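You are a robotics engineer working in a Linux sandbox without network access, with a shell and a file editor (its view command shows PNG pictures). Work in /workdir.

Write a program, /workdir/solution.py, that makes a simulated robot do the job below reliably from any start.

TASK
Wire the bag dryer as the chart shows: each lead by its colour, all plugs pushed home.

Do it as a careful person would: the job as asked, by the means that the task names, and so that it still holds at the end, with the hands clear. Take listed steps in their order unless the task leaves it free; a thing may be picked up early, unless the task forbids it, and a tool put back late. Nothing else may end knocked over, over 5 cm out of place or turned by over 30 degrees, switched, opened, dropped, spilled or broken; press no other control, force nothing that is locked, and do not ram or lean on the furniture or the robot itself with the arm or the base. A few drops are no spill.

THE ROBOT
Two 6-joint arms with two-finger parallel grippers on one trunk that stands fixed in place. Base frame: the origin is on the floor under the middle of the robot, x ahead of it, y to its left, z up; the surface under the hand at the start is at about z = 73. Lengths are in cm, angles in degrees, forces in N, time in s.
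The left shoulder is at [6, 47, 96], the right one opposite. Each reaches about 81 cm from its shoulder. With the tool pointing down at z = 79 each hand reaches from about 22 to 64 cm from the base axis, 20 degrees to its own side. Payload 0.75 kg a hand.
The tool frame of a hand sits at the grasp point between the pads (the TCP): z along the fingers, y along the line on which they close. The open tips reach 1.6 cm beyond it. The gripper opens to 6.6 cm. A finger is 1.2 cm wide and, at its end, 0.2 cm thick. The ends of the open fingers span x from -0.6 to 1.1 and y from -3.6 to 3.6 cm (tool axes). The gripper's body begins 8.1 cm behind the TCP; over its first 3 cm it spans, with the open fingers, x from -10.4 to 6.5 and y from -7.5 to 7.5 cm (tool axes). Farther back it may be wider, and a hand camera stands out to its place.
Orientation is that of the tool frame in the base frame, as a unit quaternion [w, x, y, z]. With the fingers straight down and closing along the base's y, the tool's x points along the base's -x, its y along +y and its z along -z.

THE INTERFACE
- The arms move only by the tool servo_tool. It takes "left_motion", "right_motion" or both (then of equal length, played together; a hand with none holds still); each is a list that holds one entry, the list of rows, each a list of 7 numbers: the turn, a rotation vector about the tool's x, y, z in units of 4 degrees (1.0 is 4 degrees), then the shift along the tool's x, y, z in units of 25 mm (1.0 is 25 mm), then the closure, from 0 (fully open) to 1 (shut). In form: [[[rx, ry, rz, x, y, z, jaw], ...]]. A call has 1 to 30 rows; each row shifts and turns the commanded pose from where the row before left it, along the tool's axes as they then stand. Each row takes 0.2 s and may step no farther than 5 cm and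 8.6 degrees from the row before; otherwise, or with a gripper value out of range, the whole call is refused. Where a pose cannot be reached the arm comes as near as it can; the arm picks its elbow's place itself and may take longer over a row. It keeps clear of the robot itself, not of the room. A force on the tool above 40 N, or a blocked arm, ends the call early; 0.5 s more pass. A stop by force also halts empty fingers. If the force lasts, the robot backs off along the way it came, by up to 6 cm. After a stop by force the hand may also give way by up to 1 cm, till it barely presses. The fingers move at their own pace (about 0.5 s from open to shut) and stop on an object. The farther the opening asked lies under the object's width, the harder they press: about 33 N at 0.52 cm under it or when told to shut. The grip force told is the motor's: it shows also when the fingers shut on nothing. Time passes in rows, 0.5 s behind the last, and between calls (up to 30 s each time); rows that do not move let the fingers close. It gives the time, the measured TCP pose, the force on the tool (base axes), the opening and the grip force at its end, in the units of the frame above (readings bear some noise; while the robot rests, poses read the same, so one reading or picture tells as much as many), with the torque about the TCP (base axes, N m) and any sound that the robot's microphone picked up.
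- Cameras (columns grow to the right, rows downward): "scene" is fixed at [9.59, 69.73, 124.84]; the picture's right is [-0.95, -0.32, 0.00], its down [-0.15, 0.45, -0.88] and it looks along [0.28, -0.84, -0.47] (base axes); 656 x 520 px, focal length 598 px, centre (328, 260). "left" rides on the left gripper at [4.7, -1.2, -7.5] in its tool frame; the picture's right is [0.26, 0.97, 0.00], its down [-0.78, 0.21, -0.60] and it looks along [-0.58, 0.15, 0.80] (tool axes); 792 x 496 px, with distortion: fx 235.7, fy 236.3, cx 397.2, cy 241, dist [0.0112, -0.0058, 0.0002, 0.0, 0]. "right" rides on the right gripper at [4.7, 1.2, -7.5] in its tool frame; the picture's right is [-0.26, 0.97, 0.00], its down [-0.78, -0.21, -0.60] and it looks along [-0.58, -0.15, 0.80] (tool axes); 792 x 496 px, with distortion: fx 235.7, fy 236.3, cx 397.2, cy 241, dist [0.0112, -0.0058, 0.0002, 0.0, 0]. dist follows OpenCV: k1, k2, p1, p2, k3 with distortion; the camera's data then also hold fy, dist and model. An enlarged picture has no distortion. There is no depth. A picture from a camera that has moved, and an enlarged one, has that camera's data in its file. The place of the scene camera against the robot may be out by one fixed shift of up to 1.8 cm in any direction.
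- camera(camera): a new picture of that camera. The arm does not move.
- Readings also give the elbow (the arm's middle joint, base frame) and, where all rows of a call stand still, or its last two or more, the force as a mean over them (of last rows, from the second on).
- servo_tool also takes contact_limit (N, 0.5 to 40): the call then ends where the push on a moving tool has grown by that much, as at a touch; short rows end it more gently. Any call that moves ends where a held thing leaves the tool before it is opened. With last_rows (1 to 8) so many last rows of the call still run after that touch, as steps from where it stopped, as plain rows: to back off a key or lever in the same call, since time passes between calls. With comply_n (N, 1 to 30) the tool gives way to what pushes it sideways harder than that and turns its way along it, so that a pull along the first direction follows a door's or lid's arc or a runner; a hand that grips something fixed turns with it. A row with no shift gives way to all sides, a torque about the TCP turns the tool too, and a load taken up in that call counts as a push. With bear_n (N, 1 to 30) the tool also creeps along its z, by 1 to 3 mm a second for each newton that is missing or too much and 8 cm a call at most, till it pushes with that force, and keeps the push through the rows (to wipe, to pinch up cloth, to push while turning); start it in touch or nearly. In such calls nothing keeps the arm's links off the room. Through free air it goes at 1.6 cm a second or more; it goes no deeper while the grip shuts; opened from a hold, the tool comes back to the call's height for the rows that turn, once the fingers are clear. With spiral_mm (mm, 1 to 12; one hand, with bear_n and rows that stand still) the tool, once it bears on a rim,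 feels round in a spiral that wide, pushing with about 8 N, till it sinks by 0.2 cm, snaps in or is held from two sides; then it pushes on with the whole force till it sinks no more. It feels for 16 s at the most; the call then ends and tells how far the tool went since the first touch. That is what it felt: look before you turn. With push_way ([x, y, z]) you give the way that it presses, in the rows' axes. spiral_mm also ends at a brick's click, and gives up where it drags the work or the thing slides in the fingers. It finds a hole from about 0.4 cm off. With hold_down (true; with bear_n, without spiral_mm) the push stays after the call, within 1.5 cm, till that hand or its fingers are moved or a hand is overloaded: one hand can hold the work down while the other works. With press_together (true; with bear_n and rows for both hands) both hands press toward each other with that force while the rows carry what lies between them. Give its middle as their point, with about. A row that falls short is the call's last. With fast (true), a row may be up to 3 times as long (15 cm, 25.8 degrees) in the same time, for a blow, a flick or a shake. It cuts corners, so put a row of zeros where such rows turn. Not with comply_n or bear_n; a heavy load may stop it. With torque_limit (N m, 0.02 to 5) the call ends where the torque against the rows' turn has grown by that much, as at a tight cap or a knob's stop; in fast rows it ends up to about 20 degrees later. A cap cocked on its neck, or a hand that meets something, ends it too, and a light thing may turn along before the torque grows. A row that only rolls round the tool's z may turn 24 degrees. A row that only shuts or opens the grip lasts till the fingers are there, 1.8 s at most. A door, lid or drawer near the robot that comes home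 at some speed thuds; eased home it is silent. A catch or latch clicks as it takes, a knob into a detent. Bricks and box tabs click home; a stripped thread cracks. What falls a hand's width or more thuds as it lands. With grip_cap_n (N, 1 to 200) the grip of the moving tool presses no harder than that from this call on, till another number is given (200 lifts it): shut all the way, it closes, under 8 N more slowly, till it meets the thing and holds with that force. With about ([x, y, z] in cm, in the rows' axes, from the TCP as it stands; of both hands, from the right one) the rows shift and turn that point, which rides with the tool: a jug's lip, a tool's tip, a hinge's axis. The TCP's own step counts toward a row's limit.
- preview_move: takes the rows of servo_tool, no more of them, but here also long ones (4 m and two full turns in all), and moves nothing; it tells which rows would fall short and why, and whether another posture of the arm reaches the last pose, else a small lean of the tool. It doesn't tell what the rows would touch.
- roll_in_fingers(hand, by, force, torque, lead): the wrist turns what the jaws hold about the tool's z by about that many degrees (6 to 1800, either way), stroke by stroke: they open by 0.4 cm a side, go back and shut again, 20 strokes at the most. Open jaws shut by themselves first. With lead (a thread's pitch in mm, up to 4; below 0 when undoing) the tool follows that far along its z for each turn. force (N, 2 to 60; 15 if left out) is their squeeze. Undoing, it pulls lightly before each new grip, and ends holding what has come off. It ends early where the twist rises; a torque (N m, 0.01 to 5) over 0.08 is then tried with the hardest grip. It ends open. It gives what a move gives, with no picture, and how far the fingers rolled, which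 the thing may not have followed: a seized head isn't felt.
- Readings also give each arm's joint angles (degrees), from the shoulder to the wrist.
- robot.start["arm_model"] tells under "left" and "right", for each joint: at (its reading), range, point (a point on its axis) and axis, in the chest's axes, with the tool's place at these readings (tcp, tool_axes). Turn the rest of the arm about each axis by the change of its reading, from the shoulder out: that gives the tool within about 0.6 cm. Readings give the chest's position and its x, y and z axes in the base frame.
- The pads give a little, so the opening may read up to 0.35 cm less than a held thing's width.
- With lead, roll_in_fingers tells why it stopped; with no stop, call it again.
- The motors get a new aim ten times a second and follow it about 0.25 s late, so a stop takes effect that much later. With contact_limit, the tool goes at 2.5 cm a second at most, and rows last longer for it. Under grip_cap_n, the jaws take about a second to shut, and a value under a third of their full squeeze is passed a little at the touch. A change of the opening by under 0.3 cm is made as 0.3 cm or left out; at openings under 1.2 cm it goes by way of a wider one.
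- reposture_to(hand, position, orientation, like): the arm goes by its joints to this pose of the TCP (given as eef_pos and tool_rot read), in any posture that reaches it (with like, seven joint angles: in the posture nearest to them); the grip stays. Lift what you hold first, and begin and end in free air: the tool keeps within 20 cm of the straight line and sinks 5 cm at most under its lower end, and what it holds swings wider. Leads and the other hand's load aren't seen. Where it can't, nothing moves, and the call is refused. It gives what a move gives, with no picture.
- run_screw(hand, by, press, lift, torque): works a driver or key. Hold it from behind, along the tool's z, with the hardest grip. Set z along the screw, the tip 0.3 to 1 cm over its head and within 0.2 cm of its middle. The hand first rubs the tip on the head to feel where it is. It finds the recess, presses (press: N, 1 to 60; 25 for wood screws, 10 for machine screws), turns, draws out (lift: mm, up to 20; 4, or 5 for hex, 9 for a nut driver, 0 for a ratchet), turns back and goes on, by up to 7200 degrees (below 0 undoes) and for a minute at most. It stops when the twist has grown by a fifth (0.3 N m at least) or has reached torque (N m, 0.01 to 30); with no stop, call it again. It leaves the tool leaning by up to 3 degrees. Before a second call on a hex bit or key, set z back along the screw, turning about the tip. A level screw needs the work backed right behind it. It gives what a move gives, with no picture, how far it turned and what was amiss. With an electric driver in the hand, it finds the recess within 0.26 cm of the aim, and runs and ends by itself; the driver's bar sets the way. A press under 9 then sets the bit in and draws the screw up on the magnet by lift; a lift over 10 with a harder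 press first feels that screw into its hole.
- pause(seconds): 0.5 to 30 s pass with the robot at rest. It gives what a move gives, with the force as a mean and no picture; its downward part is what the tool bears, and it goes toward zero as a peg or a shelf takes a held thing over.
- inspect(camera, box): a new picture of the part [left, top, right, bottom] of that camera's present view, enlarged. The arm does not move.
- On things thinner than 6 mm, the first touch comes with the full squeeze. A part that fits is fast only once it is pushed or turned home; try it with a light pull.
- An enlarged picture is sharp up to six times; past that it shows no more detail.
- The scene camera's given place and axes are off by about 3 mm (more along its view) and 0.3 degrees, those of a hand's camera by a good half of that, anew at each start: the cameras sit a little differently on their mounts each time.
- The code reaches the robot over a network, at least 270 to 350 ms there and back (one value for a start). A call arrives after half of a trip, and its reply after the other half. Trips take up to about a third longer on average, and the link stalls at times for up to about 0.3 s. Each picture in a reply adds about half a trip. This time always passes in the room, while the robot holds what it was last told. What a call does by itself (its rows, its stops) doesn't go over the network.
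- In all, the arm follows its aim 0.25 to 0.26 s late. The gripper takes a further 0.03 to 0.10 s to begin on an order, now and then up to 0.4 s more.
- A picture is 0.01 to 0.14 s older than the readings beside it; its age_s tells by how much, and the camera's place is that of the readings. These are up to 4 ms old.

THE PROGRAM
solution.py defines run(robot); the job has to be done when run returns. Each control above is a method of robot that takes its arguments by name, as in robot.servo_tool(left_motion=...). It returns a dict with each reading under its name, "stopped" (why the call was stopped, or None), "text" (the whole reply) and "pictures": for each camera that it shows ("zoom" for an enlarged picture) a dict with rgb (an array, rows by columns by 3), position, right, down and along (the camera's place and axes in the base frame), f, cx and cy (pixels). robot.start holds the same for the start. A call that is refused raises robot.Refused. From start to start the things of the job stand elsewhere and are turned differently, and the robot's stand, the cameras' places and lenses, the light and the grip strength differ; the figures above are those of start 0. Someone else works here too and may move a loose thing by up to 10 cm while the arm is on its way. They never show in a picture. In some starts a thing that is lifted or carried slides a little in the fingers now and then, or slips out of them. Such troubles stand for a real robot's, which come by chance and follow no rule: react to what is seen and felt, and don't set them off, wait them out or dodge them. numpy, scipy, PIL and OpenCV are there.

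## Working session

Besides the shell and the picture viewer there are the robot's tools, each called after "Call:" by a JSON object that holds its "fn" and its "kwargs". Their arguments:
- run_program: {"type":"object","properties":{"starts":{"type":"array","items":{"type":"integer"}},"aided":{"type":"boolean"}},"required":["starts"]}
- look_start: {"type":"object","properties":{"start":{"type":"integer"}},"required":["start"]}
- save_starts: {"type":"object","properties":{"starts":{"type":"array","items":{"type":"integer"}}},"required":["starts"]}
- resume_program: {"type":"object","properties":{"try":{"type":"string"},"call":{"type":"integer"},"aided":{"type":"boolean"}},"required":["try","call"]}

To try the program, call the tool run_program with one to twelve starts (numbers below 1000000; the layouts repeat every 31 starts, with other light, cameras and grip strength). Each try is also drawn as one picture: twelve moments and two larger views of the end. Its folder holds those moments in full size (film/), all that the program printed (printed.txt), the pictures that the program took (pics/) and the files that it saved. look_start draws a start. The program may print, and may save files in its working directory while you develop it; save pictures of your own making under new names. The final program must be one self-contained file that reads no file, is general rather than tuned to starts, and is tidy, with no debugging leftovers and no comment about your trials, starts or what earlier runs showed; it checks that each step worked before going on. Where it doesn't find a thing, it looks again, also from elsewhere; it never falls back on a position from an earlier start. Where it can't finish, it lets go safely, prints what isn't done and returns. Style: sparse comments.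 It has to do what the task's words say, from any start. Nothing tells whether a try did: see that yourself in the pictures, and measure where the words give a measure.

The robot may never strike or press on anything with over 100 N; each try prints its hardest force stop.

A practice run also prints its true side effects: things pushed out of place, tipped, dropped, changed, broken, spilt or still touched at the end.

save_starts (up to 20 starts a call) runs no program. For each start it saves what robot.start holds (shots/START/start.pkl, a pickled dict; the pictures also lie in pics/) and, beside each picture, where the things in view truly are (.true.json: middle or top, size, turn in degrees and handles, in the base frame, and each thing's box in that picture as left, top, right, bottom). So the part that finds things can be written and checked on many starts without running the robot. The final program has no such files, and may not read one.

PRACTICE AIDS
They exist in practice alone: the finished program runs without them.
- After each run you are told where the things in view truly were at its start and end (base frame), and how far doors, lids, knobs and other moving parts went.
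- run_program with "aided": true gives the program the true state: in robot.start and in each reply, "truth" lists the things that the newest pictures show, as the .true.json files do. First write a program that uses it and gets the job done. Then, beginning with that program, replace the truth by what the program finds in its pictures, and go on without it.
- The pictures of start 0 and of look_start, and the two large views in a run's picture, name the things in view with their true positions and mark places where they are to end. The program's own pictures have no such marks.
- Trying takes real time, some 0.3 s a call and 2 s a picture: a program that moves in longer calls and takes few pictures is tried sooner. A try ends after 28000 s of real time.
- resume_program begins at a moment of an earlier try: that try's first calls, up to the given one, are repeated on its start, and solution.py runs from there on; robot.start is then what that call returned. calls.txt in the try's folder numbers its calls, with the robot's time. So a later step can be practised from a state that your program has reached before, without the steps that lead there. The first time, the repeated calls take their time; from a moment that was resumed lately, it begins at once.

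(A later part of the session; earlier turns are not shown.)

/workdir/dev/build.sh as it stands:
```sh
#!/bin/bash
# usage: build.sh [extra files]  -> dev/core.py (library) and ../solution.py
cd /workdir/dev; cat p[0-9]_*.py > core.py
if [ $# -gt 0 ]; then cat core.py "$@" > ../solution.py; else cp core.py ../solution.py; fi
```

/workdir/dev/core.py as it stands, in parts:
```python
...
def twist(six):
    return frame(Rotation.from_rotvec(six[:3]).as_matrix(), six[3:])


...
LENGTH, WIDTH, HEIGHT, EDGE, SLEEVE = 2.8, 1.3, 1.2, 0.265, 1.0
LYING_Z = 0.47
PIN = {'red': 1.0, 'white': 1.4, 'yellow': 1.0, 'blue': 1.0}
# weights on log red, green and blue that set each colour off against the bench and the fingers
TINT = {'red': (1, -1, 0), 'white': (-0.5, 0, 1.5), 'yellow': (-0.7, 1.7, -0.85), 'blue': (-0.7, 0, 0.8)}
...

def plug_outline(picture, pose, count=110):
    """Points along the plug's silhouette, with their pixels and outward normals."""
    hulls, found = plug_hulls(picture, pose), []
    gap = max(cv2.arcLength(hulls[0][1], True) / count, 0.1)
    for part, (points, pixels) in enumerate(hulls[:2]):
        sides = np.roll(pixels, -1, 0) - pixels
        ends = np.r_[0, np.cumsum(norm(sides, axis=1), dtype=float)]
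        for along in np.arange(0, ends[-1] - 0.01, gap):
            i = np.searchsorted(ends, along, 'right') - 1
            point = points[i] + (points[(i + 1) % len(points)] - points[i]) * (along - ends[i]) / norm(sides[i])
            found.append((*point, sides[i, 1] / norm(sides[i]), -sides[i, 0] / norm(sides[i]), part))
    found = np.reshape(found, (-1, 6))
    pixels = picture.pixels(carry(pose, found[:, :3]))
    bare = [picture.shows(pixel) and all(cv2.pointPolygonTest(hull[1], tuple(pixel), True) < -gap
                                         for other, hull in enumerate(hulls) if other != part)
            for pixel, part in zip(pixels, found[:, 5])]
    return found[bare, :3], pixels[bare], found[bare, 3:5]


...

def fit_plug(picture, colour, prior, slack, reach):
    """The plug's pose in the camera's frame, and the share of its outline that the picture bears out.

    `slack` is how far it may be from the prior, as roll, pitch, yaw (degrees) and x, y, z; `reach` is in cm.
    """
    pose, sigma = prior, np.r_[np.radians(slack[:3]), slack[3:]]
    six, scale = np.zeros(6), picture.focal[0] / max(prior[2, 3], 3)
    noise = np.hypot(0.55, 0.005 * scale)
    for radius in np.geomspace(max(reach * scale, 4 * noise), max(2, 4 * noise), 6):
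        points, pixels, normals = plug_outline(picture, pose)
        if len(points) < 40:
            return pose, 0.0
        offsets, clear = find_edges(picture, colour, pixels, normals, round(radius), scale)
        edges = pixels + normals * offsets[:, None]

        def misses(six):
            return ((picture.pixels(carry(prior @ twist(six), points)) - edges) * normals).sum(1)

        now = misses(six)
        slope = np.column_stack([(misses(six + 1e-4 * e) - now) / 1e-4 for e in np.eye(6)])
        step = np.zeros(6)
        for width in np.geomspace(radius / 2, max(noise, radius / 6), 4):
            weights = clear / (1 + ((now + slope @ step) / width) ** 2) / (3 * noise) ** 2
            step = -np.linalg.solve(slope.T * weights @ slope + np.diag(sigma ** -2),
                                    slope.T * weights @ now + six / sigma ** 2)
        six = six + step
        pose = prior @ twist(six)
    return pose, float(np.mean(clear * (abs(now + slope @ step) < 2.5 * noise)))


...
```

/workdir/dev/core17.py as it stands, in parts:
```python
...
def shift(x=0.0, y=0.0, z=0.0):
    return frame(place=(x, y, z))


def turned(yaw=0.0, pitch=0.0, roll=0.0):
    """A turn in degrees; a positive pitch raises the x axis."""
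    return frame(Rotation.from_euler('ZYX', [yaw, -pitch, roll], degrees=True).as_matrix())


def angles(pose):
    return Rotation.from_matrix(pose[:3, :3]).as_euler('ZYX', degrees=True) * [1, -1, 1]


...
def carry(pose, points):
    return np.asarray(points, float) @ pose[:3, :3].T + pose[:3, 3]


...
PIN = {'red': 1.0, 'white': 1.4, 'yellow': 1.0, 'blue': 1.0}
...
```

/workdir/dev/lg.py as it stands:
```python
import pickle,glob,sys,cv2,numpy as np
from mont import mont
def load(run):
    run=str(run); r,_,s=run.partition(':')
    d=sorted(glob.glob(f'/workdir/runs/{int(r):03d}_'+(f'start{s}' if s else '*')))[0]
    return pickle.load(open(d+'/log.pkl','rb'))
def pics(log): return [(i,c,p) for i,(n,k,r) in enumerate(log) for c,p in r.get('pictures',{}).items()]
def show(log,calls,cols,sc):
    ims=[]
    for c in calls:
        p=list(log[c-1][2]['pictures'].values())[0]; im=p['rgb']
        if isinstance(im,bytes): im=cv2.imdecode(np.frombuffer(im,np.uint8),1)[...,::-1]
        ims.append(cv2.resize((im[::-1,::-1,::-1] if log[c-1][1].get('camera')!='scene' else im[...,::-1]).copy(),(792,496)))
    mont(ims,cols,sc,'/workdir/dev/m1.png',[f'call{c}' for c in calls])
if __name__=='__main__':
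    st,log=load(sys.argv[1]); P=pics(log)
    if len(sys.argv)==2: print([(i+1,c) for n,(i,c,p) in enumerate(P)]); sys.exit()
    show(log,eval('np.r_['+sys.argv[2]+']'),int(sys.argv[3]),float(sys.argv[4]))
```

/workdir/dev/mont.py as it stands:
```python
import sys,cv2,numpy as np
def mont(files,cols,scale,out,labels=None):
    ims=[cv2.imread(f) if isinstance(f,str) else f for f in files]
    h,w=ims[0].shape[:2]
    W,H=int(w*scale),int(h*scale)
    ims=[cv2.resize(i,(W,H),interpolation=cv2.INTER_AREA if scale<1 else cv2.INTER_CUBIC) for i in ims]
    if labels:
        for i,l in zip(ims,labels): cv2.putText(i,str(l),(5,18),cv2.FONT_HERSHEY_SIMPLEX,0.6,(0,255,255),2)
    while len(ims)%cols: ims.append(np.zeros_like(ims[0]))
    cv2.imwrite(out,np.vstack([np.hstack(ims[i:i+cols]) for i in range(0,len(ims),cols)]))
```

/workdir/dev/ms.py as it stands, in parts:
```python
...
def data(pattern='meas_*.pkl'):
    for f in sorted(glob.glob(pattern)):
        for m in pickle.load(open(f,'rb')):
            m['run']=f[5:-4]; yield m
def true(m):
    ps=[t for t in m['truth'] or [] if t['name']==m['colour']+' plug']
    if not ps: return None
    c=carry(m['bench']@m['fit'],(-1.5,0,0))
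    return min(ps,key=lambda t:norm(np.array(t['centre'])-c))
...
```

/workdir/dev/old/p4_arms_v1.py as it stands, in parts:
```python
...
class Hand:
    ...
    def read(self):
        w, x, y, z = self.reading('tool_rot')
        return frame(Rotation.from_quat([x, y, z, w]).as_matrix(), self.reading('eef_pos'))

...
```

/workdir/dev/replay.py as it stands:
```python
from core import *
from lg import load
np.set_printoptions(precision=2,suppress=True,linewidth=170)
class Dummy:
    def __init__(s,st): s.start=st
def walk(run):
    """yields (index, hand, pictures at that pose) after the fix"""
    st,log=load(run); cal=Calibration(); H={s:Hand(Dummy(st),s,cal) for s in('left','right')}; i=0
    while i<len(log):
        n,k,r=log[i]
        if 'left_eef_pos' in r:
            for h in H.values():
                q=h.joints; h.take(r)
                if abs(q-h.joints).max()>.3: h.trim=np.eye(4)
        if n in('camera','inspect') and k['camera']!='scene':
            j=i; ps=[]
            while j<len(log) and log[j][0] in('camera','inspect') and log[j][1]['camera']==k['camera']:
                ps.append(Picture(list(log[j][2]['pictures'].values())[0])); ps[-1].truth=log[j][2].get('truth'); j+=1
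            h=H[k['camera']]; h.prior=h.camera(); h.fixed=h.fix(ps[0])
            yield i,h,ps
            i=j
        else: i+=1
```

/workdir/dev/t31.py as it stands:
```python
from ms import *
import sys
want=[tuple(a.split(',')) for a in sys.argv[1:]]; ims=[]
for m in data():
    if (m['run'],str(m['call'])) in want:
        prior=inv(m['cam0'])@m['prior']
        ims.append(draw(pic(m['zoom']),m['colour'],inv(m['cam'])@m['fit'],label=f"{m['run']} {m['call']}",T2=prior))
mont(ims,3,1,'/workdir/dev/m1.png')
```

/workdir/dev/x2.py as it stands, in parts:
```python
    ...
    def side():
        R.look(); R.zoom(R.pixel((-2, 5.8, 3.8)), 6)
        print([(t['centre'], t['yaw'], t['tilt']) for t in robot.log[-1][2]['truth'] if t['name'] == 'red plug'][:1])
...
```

View /workdir/dev/m1.png

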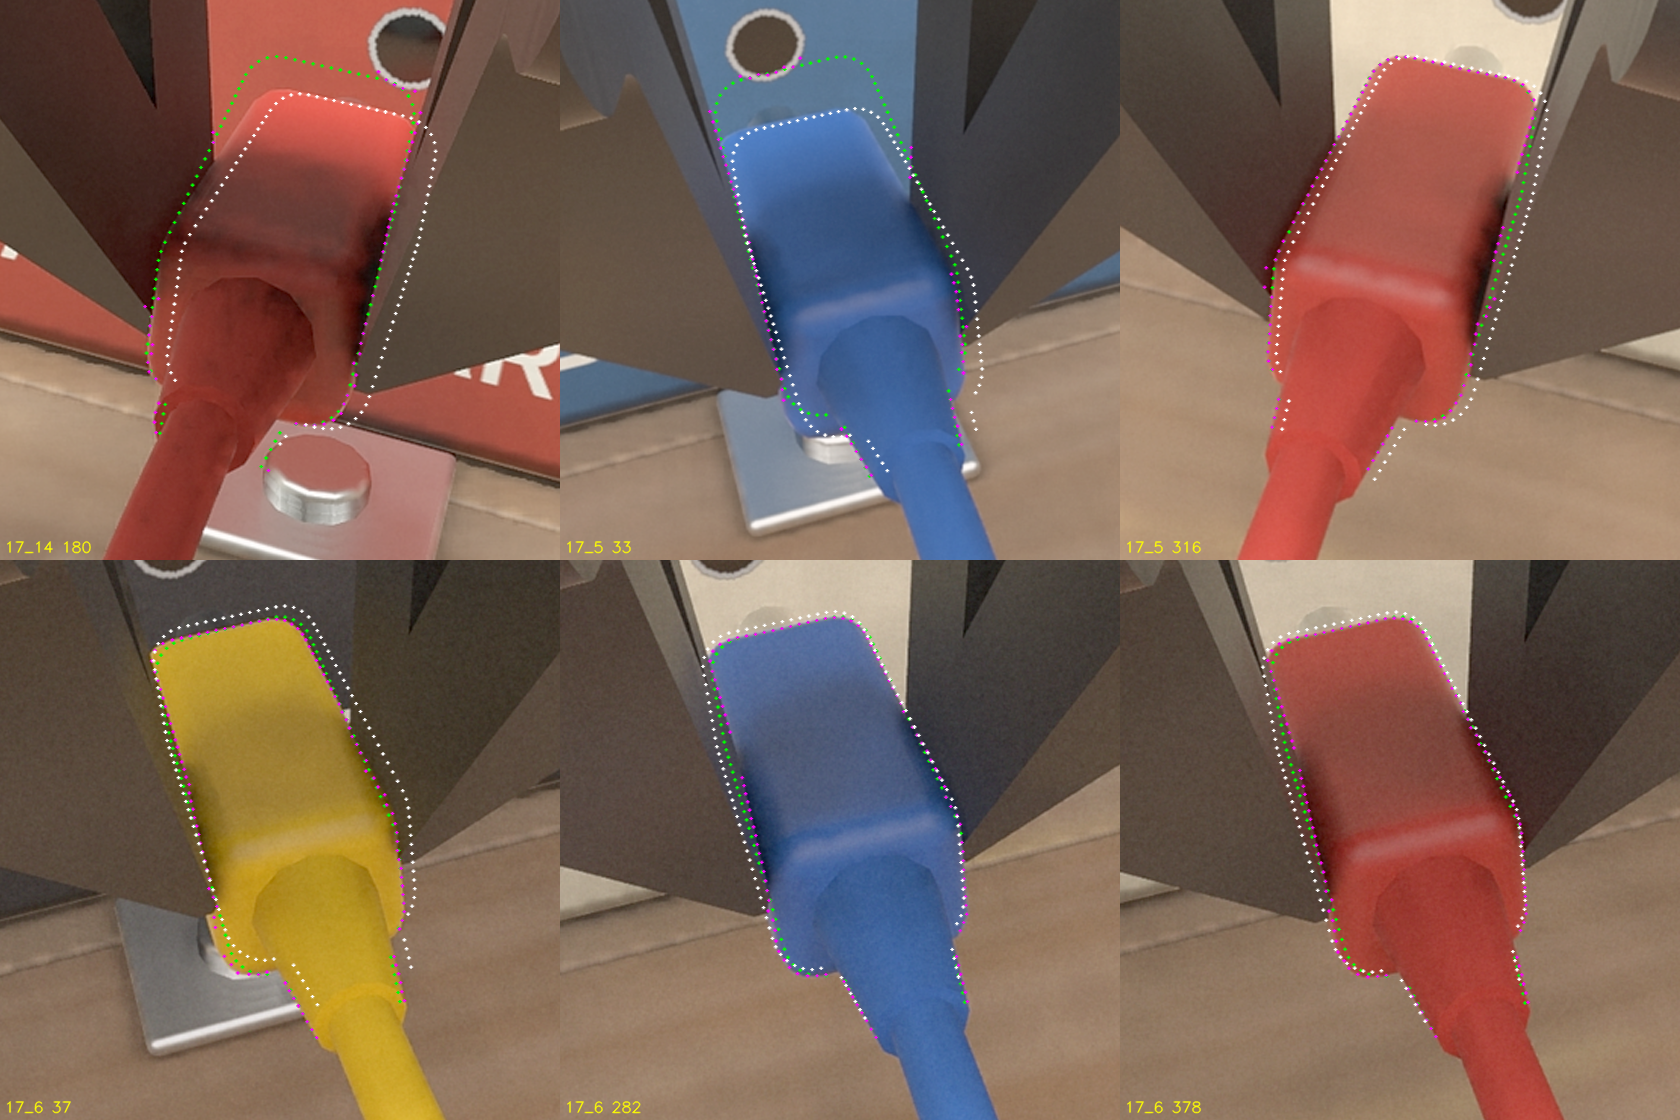

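```bash
cd /workdir/dev
cat > mkset.py <<'E'
from ms import *
from scipy.optimize import least_squares
from collections import defaultdict
R=defaultdict(list)
for m in data(): R[m['run']].append(m)
out=[]
for run,M in R.items():
    A=[];B=[]
    for m in M:
        t=true(m)
        if m['who'] in('gap','hover') and m['share']>.8 and t:
            A.append(carry(m['fit'],((PIN[m['colour']]-3.8)/2,0,0))); B.append(t['centre'])
    A=np.array(A);B=np.array(B); f=lambda v:shift(*v[:3])@turned(v[3])
    s=least_squares(lambda v:(carry(f(v),A)-B).ravel(),[50,0,73,0],loss='soft_l1',f_scale=.05)
    print(run,len(A),s.x,s.fun.reshape(-1,3).std(0)); T=f(s.x); last=None; n=0
    for m in M:
        t=true(m)
        if t:
            m['true']=inv(T)@shift(*t['centre'])@turned(t['yaw']+90,t['tilt']-90)@shift(-(PIN[m['colour']]-3.8)/2)
            m['first']=last!=m['who']
            if m['who']=='in_fingers' and (m['first'] or m['call']-lc>2): out.append(m)
            elif m['who']=='gap' and (m['first'] or m['call']-lc>2) and m['call']<560: out.append(m)
        last=m['who']; lc=m['call']
pickle.dump(out,open('set.pkl','wb')); print(len(out))
E
python3 mkset.py
cat > t32.py <<'E'
from ms import *
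S=pickle.load(open('set.pkl','rb'))
def err(m,T):
    tip=(PIN[m['colour']],0,0); return np.r_[carry(T,tip)-carry(m['true'],tip),(angles(T)-angles(m['true']))[:2]]
if __name__=='__main__':
    E=[]
    for m in S:
        if m['who']=='in_fingers' and m['first']:
            a,b=err(m,m['cam']@inv(m['cam0'])@m['prior']),err(m,m['fit']); E.append(np.r_[a,b]); print(m['run'],m['call'],m['side'],m['colour'],a,b)
    print(np.mean(E,0),np.std(E,0))
E
python3 t32.py
```

```text
17_14 73 [48.    9.99 73.18  0.05] [0.08 0.03 0.09]
17_20 75 [48.01 -0.   73.18  0.11] [0.09 0.03 0.08]
17_5 48 [47.97 -0.   73.21 -0.15] [0.05 0.02 0.07]
17_6 34 [52.97 -9.99 73.19  0.04] [0.06 0.02 0.08]
271
17_14 36 right yellow [ 0.01  0.11  0.05 -0.37  0.3 ] [ 0.26 -0.1  -0.06  0.19  4.57]
17_14 96 right blue [ 0.09  0.2  -0.17 -0.06 -4.21] [ 0.37 -0.16 -0.12 -1.78  2.17]
17_14 113 left yellow [-0.03 -0.06  0.07  0.14 -0.32] [ 0.02  0.04 -0.03  0.04 -0.33]
17_14 147 left white [-0.03 -0.15  0.11  0.56  1.6 ] [-0.06 -0.09  0.09 -0.11  0.78]
17_14 180 left red [ 0.06 -0.25 -0.06 -0.94  0.03] [-0.01  0.    0.41  1.21  8.21]
17_14 223 left red [ 0.04 -0.07  0.1   0.25  0.61] [ 0.21  0.05 -0.01  0.16  2.18]
17_14 275 left white [-0.03 -0.01  0.12  0.51  0.65] [-0.01  0.01  0.17 -0.17  1.75]
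17_14 305 left blue [-0.02 -0.07 -0.16  0.22 -3.93] [ 0.12  0.   -0.07 -0.26  0.65]
17_14 336 right blue [ 0.08  0.24  0.01  0.59 -0.03] [ 0.4  -0.08  0.    0.16  3.51]
17_20 39 right yellow [0.11 0.02 0.06 0.75 0.81] [ 0.18 -0.03 -0.01  0.19  1.71]
17_20 72 right blue [ 0.19  0.03  0.02  0.89 -0.28] [ 0.15  0.01  0.02  0.53 -0.04]
17_20 121 right yellow [ 0.07  0.01  0.02 -0.08  3.1 ] [ 0.19 -0.03 -0.11 -0.24  1.8 ]
17_20 151 right blue [ 0.04  0.05 -0.04  1.29 -0.15] [ 0.09  0.01 -0.05  0.6   0.14]
17_20 180 left white [-0.07 -0.09  0.13  0.3   1.95] [-0.   -0.04 -0.   -0.08  0.86]
17_20 208 left red [ 0.03 -0.1  -0.04 -0.39 -0.11] [ 0.24  0.1  -0.13  1.96  1.81]
17_20 254 left red [ 0.08  0.03  0.05  0.18 -0.06] [ 0.19  0.03 -0.06 -0.01  0.84]
17_20 283 left white [ 0.04  0.03  0.05  0.46 -0.06] [0.02 0.01 0.06 0.24 0.72]
17_5 33 right blue [-0.08 -0.1  -0.   -0.39 -0.33] [-0.06 -0.07  0.7  -1.45  9.15]
17_5 49 right yellow [ 0.03 -0.08  0.03 -0.29  0.33] [ 0.33 -0.01 -0.08  0.42  5.15]
17_5 110 right blue [ 0.01 -0.05  0.13  0.56  1.94] [ 0.24 -0.04 -0.03  0.25  2.53]
17_5 147 left white [-0.08 -0.08  0.06 -0.21  0.43] [-0.01  0.01  0.05 -0.14  0.74]
17_5 174 left red [ 0.11 -0.13 -0.02 -0.39  0.74] [ 0.31  0.05 -0.09  0.29  2.64]
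17_5 206 right blue [-0.18 -0.05 -0.   -0.04 -0.64] [ 0.22 -0.14 -0.04 -1.29  2.43]
17_5 250 right yellow [-0.06  0.06  0.16  0.45 -0.44] [0.16 0.01 0.03 0.49 4.38]
17_5 316 left red [ 0.02 -0.08  0.04 -0.21  0.01] [ 0.12  0.02 -0.04 -0.03  0.45]
17_5 347 left white [-0.08 -0.09  0.06 -0.12 -0.16] [-0.06 -0.03  0.02 -0.31 -0.09]
17_6 37 right yellow [ 0.03 -0.03  0.09  0.32 -0.23] [ 0.47 -0.09 -0.11  0.01  6.52]
17_6 109 right blue [ 0.08  0.03  0.   -0.13 -1.13] [ 0.29 -0.12 -0.07 -1.01  2.56]
17_6 162 left white [-0.08  0.16  0.09  0.5   0.45] [-0.04  0.02  0.04  0.09  0.69]
17_6 196 left red [-0.    0.11  0.04  0.22  0.81] [ 0.18  0.04 -0.05  0.48  1.49]
17_6 238 right yellow [ 0.03  0.11 -0.06  0.56 -2.16] [ 0.03  0.04 -0.02  0.27  1.02]
17_6 282 right blue [ 0.07  0.07  0.09 -0.12 -0.01] [ 0.31 -0.01 -0.02 -0.04  3.9 ]
17_6 333 right yellow [-0.02  0.1   0.11  1.05 -0.23] [ 0.11  0.01 -0.08  0.43  2.13]
17_6 378 right red [-0.06  0.01  0.05 -0.26 -0.21] [ 0.26 -0.07 -0.09  0.    4.06]
17_6 458 right white [-0.02  0.    0.14 -0.14  0.3 ] [ 0.02  0.01  0.05 -0.01  0.62]
[ 0.01 -0.    0.04  0.16 -0.02  0.15 -0.02  0.01  0.03  2.33] [0.07 0.1  0.08 0.47 1.35 0.14 0.06 0.15 0.66 2.23]
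```

```bash
cd /workdir/dev; python3 - <<'E'
s=open('p3_plugs.py').read()
s=s.replace('''def fit_plug(picture, colour, prior, slack, reach):
    """The plug's pose in the camera's frame, and the share of its outline that the picture bears out.

    `slack` is how far it may be from the prior, as roll, pitch, yaw (degrees) and x, y, z; `reach` is in cm.
    """
''','''def fit_plug(picture, colour, prior, slack, reach, held=False):
    """The plug's pose in the camera's frame, and the share of its outline that the picture bears out.

    `slack` is how far its middle may be from the prior, as roll, pitch, yaw (degrees) and x, y, z; `reach` is in cm.
    """
    def moved(six):
        return prior @ shift(-1.5) @ twist(six) @ shift(1.5)

''')
s=s.replace('''        points, pixels, normals = plug_outline(picture, pose)
        if len(points) < 40:''','''        points, pixels, normals = plug_outline(picture, pose, held)
        if len(points) < 40:''')
s=s.replace("carry(prior @ twist(six), points)","carry(moved(six), points)").replace("pose = prior @ twist(six)","pose = moved(six)")
s=s.replace('''def plug_outline(picture, pose, count=110):
    """Points along the plug's silhouette, with their pixels and outward normals."""''','''def plug_outline(picture, pose, held=False, count=110):
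    """Points along the plug's silhouette, with their pixels and outward normals; the nearer finger hides its side."""''')
s=s.replace('''    pixels = picture.pixels(carry(pose, found[:, :3]))
    bare''','''    if held:
        found = found[found[:, 1] * np.sign(inv(pose)[1, 3]) < HID]
    pixels = picture.pixels(carry(pose, found[:, :3]))
    bare''')
s=s.replace("LYING_Z = 0.47","LYING_Z = 0.47\nHID = 0.55")
open('p3_plugs.py','w').write(s)
E
./build.sh; cat > t33.py <<'E'
from t32 import *
import core,sys
H=[m for m in S if m['who']=='in_fingers' and m['first']]
for m in H: m['z']=pic(m['zoom']); m['w']=pic(m['wide'])
def test(name,f,verbose=False):
    E=[]
    for m in H:
        T,share=f(m,inv(m['cam0'])@m['prior']); e=err(m,m['cam']@T); E.append(np.r_[e,share])
        if verbose: print(m['run'],m['call'],m['side'],m['colour'],e,round(share,2))
    E=np.array(E); print(name,'mean',E.mean(0),'sd',E.std(0),'max',abs(E).max(0),'minshare',E[:,-1].min().round(2))
if __name__=='__main__':
  for hid in (9,.6,.55,.45):
    core.HID=hid
    test(f'hid {hid} loose',lambda m,p:fit_plug(m['z'],m['colour'],p,(2,6,2,.5,.2,.3),.3,True))
    test(f'hid {hid} tight',lambda m,p:fit_plug(m['z'],m['colour'],p,(1,2.5,1,.07,.15,.07),.3,True))
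E
python3 t33.py
```

```text
hid 9 loose mean [ 0.16 -0.01 -0.03  0.08  1.93  0.61] sd [0.13 0.06 0.06 0.62 1.66 0.09] max [0.45 0.16 0.13 1.8  6.38 0.77] minshare 0.43
hid 9 tight mean [ 0.02 -0.    0.01 -0.03  0.04  0.6 ] sd [0.07 0.05 0.05 0.8  0.68 0.12] max [0.16 0.14 0.15 2.4  1.8  0.75] minshare 0.38
hid 0.6 loose mean [0.02 0.   0.01 0.07 0.25 0.81] sd [0.06 0.05 0.05 0.36 0.73 0.13] max [0.14 0.13 0.15 0.86 2.42 1.  ] minshare 0.53
hid 0.6 tight mean [ 0.    0.01  0.01  0.08 -0.12  0.8 ] sd [0.07 0.05 0.05 0.33 0.64 0.13] max [0.16 0.13 0.13 0.77 1.58 0.95] minshare 0.53
hid 0.55 loose mean [0.02 0.   0.01 0.08 0.24 0.81] sd [0.06 0.05 0.04 0.36 0.78 0.13] max [0.16 0.13 0.14 0.89 2.61 1.  ] minshare 0.51
hid 0.55 tight mean [ 0.    0.01  0.01  0.08 -0.13  0.8 ] sd [0.07 0.05 0.05 0.33 0.64 0.13] max [0.16 0.13 0.13 0.82 1.6  0.97] minshare 0.5
hid 0.45 loose mean [0.03 0.   0.   0.08 0.31 0.8 ] sd [0.06 0.05 0.04 0.36 0.83 0.13] max [0.17 0.13 0.14 0.84 2.96 1.  ] minshare 0.47
hid 0.45 tight mean [ 0.    0.01  0.01  0.08 -0.16  0.8 ] sd [0.07 0.05 0.04 0.33 0.64 0.13] max [0.17 0.14 0.12 0.86 1.7  0.97] minshare 0.48
```

```bash
cd /workdir/dev; sed -i 's/^HID = 0.55$//; s/< HID\]/< 0.58]/' p3_plugs.py; sed -i '/^LYING_Z = 0.47$/{n;/^$/d}' p3_plugs.py; ./build.sh; cat > t34.py <<'E'
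from t32 import *
import core,sys
G=[m for m in S if m['who']=='gap']
from collections import defaultdict
D=defaultdict(list)
for m in G:
    y=round(m['prior'][1,3]); e=err(m,m['fit'])
    D[(m['run'],y,m['colour'])].append((m['call'],round(m['share'],2),round(float(e[0]),2),round(-float(m['true'][0,3]),2)))
for k in sorted(D):
    if abs(k[1])>25 or min(v[1] for v in D[k])<.75: print(k,D[k][:9])
E
python3 t34.py
```

```text
('17_14', -31, 'blue') [(394, 0.76, 0.25, 0.13), (398, 0.88, 0.24, 0.13), (459, 0.79, 0.22, 0.13), (496, 0.76, 0.25, 0.13), (534, 0.72, 0.24, 0.13)]
('17_14', 28, 'red') [(206, 0.51, 0.05, -0.02), (420, 0.44, -0.04, -0.03), (425, 0.4, -0.03, -0.03), (431, 0.53, -0.02, -0.03), (434, 0.45, -0.04, -0.03), (463, 0.39, -0.04, -0.03), (469, 0.51, -0.02, -0.03), (472, 0.47, -0.05, -0.03), (500, 0.4, -0.04, -0.03)]
('17_20', -31, 'blue') [(89, 0.75, 0.08, 0.06), (327, 0.77, 0.08, 0.06), (370, 0.74, 0.04, 0.06), (414, 0.76, 0.08, 0.06), (458, 0.73, 0.05, 0.06), (501, 0.73, 0.03, 0.06), (545, 0.75, 0.07, 0.06)]
('17_20', -6, 'blue') [(166, 0.73, 0.12, 0.02), (321, 1.0, 0.07, 0.02), (364, 0.94, 0.1, 0.02), (408, 1.0, 0.07, 0.02), (452, 1.0, 0.07, 0.02), (495, 0.93, 0.08, 0.02), (539, 1.0, 0.07, 0.02)]
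('17_20', 28, 'red') [(227, 0.51, 0.15, 0.05), (302, 0.44, 0.09, 0.05), (331, 0.41, 0.08, 0.05), (337, 0.41, 0.02, 0.05), (342, 0.55, 0.08, 0.05), (346, 0.42, 0.07, 0.05), (374, 0.37, 0.07, 0.05), (380, 0.28, -0.1, 0.05), (385, 0.55, 0.07, 0.05)]
('17_5', -31, 'blue') [(238, 0.51, 0.01, -0.01), (393, 0.79, 0.0, -0.01), (430, 0.7, -0.0, -0.01), (492, 0.8, 0.01, -0.01), (535, 0.83, -0.01, -0.01)]
('17_5', 28, 'red') [(193, 0.59, 0.17, 0.14), (368, 0.49, 0.18, 0.14), (397, 0.39, 0.18, 0.14), (403, 0.4, 0.15, 0.14), (408, 0.61, 0.18, 0.14), (452, 0.49, 0.13, 0.14), (457, 0.44, 0.17, 0.14), (463, 0.3, -0.03, 0.14), (468, 0.5, 0.14, 0.14)]
('17_6', -31, 'blue') [(134, 0.83, 0.13, 0.49), (138, 0.78, 0.09, 0.49), (151, 0.75, 0.06, 0.09), (482, 0.78, 0.03, 0.09), (555, 0.72, 0.02, 0.09)]
('17_6', 28, 'red') [(221, 0.61, 0.07, 0.15), (504, 0.52, -0.08, 0.15), (507, 0.43, -0.0, 0.15), (513, 0.56, -0.09, 0.15), (526, 0.52, -0.03, -0.05), (530, 0.49, -0.04, -0.05)]
```

```bash
cd /workdir/dev; python3 t31.py 17_14,420 17_20,380 17_20,374 17_5,463 17_5,238 17_6,221
```

```text
(no output)
```

View /workdir/dev/m1.png

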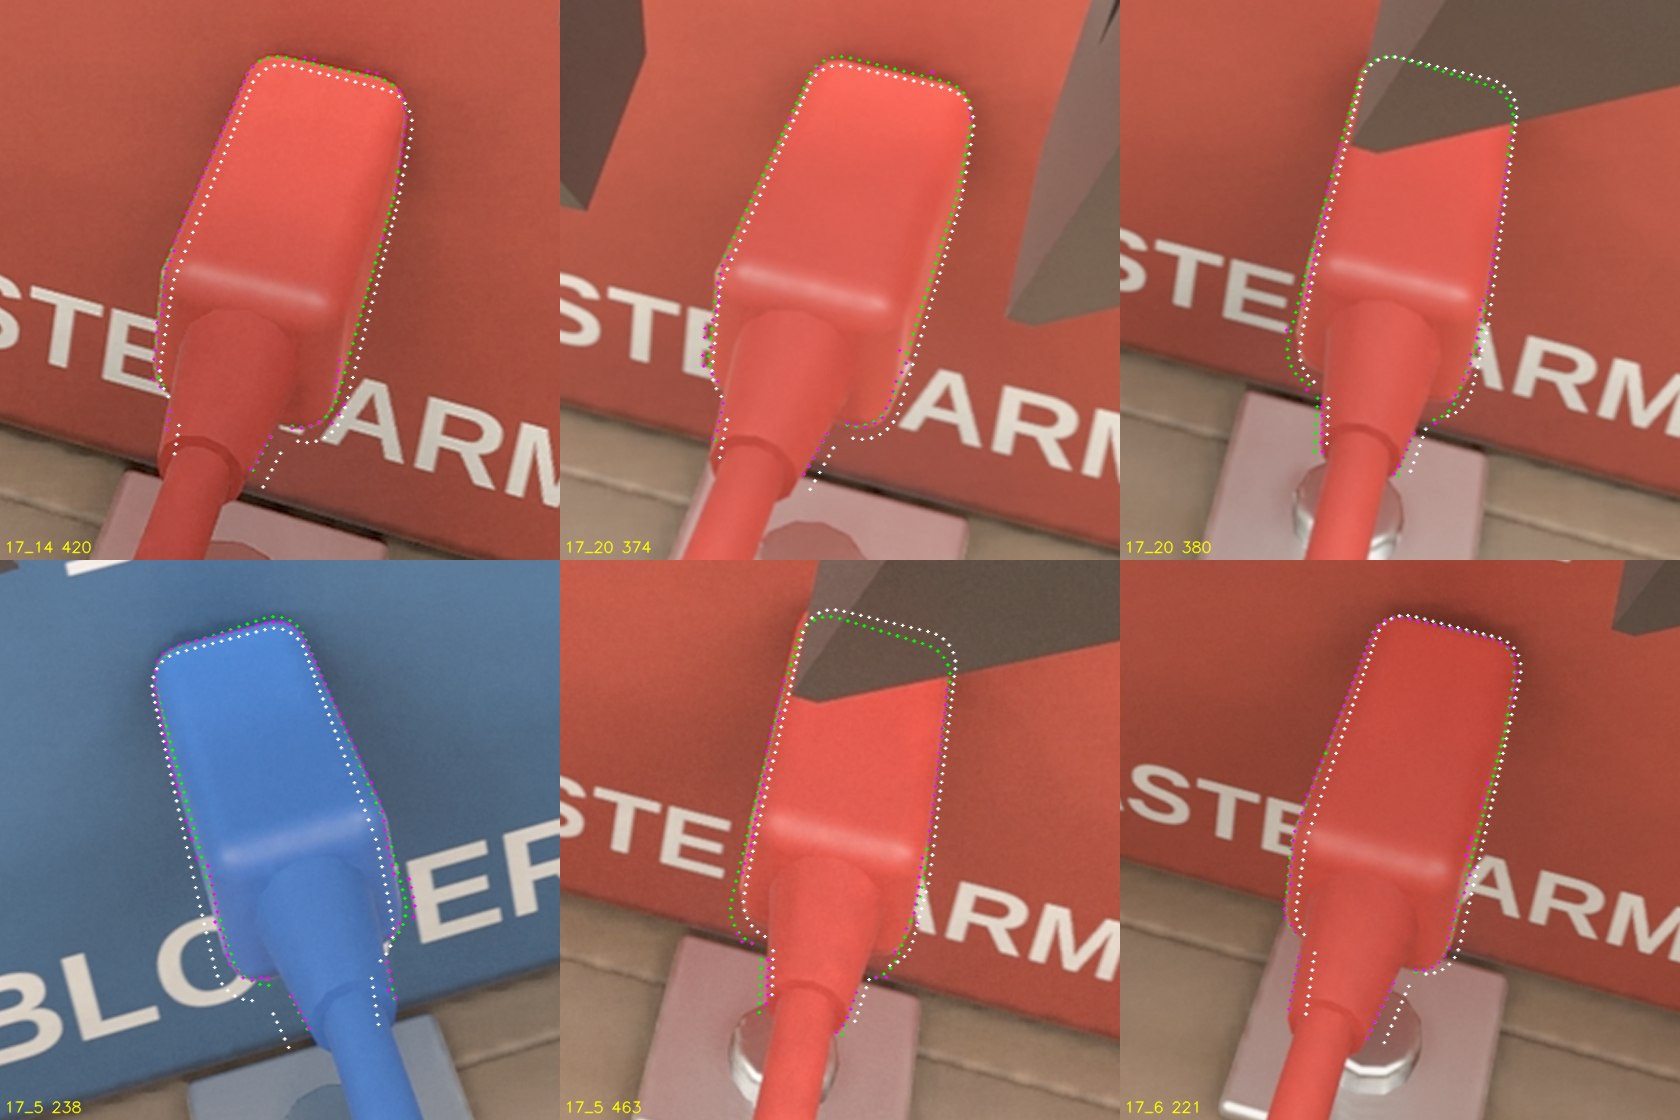

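```bash
cd /workdir/dev; cat > t35.py <<'E'
from t32 import *
import core,sys
from t33 import H
G=[m for m in S if m['who']=='gap' and m['colour'] in('red','blue') and m['call']<430 and abs(m['fit'][1,3]-m['cam'][1,3])<2.2]
V=[m for m in data() if m['who']=='hover' and m['colour'] in('red','blue')]
for m in G+V: m['z']=pic(m['zoom']); m['w']=pic(m['wide'])
def two(m,slack,reach):
    s,_=fit_plug(m['w'],m['colour'],inv(m['cam0'])@m['prior'],slack,reach)
    return fit_plug(m['z'],m['colour'],s,np.minimum(slack,(3,3,3,.4,.3,.4)),.15)
for r,b in(((1,-1,0),(-.7,0,.8)),((1.4,-1,0),(-.7,0,1.1)),((1.8,-1.1,0),(-.8,0,1.5)),((2.2,-1.2,0),(-1,0,1.8))):
    core.TINT['red']=r; core.TINT['blue']=b; print(r,b)
    for col in('red','blue'):
        for name,f in(('gap dev',lambda m:abs(m['fit'][1,3])>25),('gap port',lambda m:abs(m['fit'][1,3])<25)):
            E=np.array([np.r_[err(m,m['cam']@T)[0],sh] for m in G if m['colour']==col and f(m) for T,sh in[two(m,(10,.7,.7,.6,.1,.07),.5)]])
            print('  ',col,name,len(E),E.mean(0),E.std(0),E.min(0))
        E=np.array([np.r_[err(m,m['cam']@T),sh] for m in H if m['colour']==col for T,sh in[fit_plug(m['z'],col,inv(m['cam0'])@m['prior'],(1.5,4,1.5,.2,.2,.2),.3,True)]])
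        print('  ',col,'held',E.mean(0),E.std(0),E[:,-1].min())
        E=np.array([np.r_[(m['cam']@T)[:3,3]-m['fit'][:3,3],sh] for m in V if m['colour']==col for T,sh in[two(m,(6,6,12,1,1,.5),.8)]])
        print('  ',col,'hover',E.mean(0),E.std(0),E[:,-1].min())
E
python3 t35.py
```

```text
(1, -1, 0) (-0.7, 0, 0.8)
   red gap dev 19 [0.07 0.45] [0.1  0.08] [-0.22  0.35]
   red gap port 8 [0.14 0.95] [0.07 0.07] [0.04 0.8 ]
   red held [ 0.05 -0.04 -0.02 -0.18 -0.1   0.78] [0.04 0.06 0.03 0.37 0.53 0.15] 0.5178101874519836
   red hover [-0.   -0.    0.    0.99] [0.   0.   0.   0.02] 0.9521876183625694
   blue gap dev 10 [0.1  0.75] [0.08 0.08] [0.01 0.52]
   blue gap port 13 [0.06 0.92] [0.04 0.08] [-0.02  0.72]
   blue held [ 0.02  0.02  0.01  0.15 -0.27  0.8 ] [0.07 0.02 0.04 0.34 0.54 0.1 ] 0.5914793315583181
   blue hover [-0.    0.    0.    0.99] [0.   0.   0.   0.01] 0.9761709343320377
(1.4, -1, 0) (-0.7, 0, 1.1)
   red gap dev 19 [0.02 0.69] [0.1  0.14] [-0.19  0.4 ]
   red gap port 8 [0.13 0.97] [0.07 0.04] [0.03 0.9 ]
   red held [ 0.05 -0.03 -0.02 -0.13 -0.06  0.86] [0.05 0.05 0.02 0.33 0.56 0.13] 0.662383637044837
   red hover [-0. -0.  0.  1.] [0.01 0.   0.   0.01] 0.9811320754716981
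   blue gap dev 10 [0.08 0.86] [0.09 0.1 ] [-0.    0.62]
   blue gap port 13 [0.05 0.94] [0.04 0.04] [0.   0.86]
   blue held [ 0.02  0.02  0.01  0.14 -0.29  0.81] [0.06 0.02 0.04 0.33 0.49 0.11] 0.5909033616504995
   blue hover [-0.   -0.    0.    0.99] [0.01 0.   0.01 0.01] 0.9763367210237757
(1.8, -1.1, 0) (-0.8, 0, 1.5)
   red gap dev 19 [0.03 0.83] [0.08 0.13] [-0.13  0.51]
   red gap port 8 [0.13 0.99] [0.07 0.02] [0.03 0.94]
   red held [ 0.04 -0.03 -0.02 -0.07 -0.09  0.87] [0.06 0.05 0.02 0.28 0.54 0.11] 0.6845292915848552
   red hover [-0.01 -0.    0.    1.  ] [0.01 0.   0.   0.01] 0.9811320754716981
   blue gap dev 10 [0.08 0.93] [0.09 0.07] [-0.01  0.72]
   blue gap port 13 [0.05 0.97] [0.04 0.03] [-0.02  0.9 ]
   blue held [ 0.02  0.02  0.01  0.14 -0.27  0.82] [0.07 0.02 0.04 0.36 0.5  0.11] 0.5854972023446152
   blue hover [-0.01  0.01  0.01  0.92] [0.02 0.03 0.01 0.24] 0.16998201799253843
(2.2, -1.2, 0) (-1, 0, 1.8)
   red gap dev 19 [0.03 0.89] [0.08 0.14] [-0.15  0.55]
   red gap port 8 [0.12 0.97] [0.07 0.03] [0.03 0.92]
   red held [ 0.04 -0.03 -0.02 -0.05 -0.01  0.89] [0.06 0.05 0.02 0.27 0.53 0.08] 0.7573832132040139
   red hover [-0.01 -0.    0.    1.  ] [0.02 0.   0.01 0.  ] 0.9905660377358491
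   blue gap dev 10 [0.08 0.94] [0.09 0.07] [-0.01  0.72]
   blue gap port 13 [0.05 0.96] [0.04 0.03] [-0.02  0.9 ]
   blue held [ 0.02  0.02  0.01  0.13 -0.33  0.84] [0.07 0.02 0.04 0.35 0.47 0.1 ] 0.5983283737599939
   blue hover [-0.03  0.02  0.07  0.88] [0.07 0.05 0.21 0.25] 0.17010204419087682
```

```bash
cd /workdir/dev; grep -n "^TINT" p3_plugs.py; cat t23.py; time python3 t23.py | tail -8
```

```text
9:TINT = {'red': (1, -1, 0), 'white': (-0.5, 0, 1.5), 'yellow': (-0.7, 1.7, -0.85), 'blue': (-0.7, 0, 0.8)}
from replay import *
from mont import mont
import pickle,time
D=pickle.load(open('startfix.pkl','rb')); R={c:[] for c in TINT}; ims=[]; t0=time.time()
for s,side,cam,T in D:
    st=pickle.load(open(f'/workdir/shots/{s}/start.pkl','rb')); p=Picture(st['pictures'][side])
    v=Overview(p,cam); bad=[]
    for c in TINT:
        F=v.plugs(c); used=set()
        for k,P in T:
            if k!=c: continue
            u=p.pixels(carry(inv(cam)@P,[(0,0,0),(-4,0,0)]))
            vis=p.shows(u).all() and p.sample(p.rgb,u[None]).max(-1).min()>70 and distance(cam,P)[0]<38
            d=[distance(f,P)[0] for f in F]
            if d and min(d)<1.5:
                j=np.argmin(d); used.add(j); e=inv(P)@F[j]; R[c].append([*e[:3,3],angles(e)[0]])
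                if abs(angles(e)[0])>15: bad.append(('yaw',c))
            elif vis: bad.append(('miss',c,P[:2,3].round(0)))
        bad+=[('false',c,F[j][:2,3].round(0)) for j in range(len(F)) if j not in used]
    if bad:
        print(s,side,bad)
        im=p.sample(p.rgb,p.pixels(carry(inv(cam),map_place(*np.indices((360,1020))))))[...,::-1]//2
        for c,b in dict(red=(0,0,255),white=(255,255,255),yellow=(0,255,255),blue=(255,0,0)).items(): im[v.masks[c]]=b
        cv2.putText(im,f'{s} {side}',(10,30),0,1,(0,255,0),2); ims.append(im[:260])
for c in R: print(c,len(R[c]),np.median(R[c],0),np.percentile(np.abs(R[c]),90,axis=0))
print(time.time()-t0)
mont(ims[:24],3,.6,'m1.png')
23 right [('miss', 'yellow', array([-15.,  -7.]))]
25 left [('false', 'white', array([ -4., -11.]))]
29 left [('false', 'white', array([-20.,   4.]))]
red 67 [ 0.05  0.02 -0.04 -0.4 ] [0.13 0.13 0.09 1.81]
white 68 [ 0.06  0.07 -0.05  0.11] [0.17 0.19 0.1  1.86]
yellow 67 [ 0.08 -0.04 -0.09 -0.28] [0.19 0.22 0.14 2.69]
blue 68 [ 0.05  0.01 -0.02  0.27] [0.13 0.15 0.06 2.3 ]
14.200551748275757
real	0m15.116s
user	0m14.618s
sys	0m0.438s
```

```bash
cd /workdir/dev; sed -i "s/^TINT = .*/TINT = {'red': (1.8, -1.1, 0), 'white': (-0.5, 0, 1.5), 'yellow': (-0.7, 1.7, -0.85), 'blue': (-0.75, 0, 1.1)}/" p3_plugs.py; ./build.sh; python3 t23.py | tail -9
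```

```text
23 right [('miss', 'yellow', array([-15.,  -7.]))]
25 left [('false', 'white', array([ -4., -11.]))]
28 left [('false', 'blue', array([-9., -7.]))]
29 left [('false', 'white', array([-20.,   4.]))]
red 67 [ 0.05  0.02 -0.04 -0.68] [0.13 0.19 0.1  2.6 ]
white 68 [ 0.06  0.07 -0.05  0.11] [0.17 0.19 0.1  1.86]
yellow 67 [ 0.08 -0.04 -0.09 -0.28] [0.19 0.22 0.14 2.69]
blue 67 [ 0.05  0.02 -0.02  0.36] [0.13 0.15 0.07 2.56]
13.99903154373169
```

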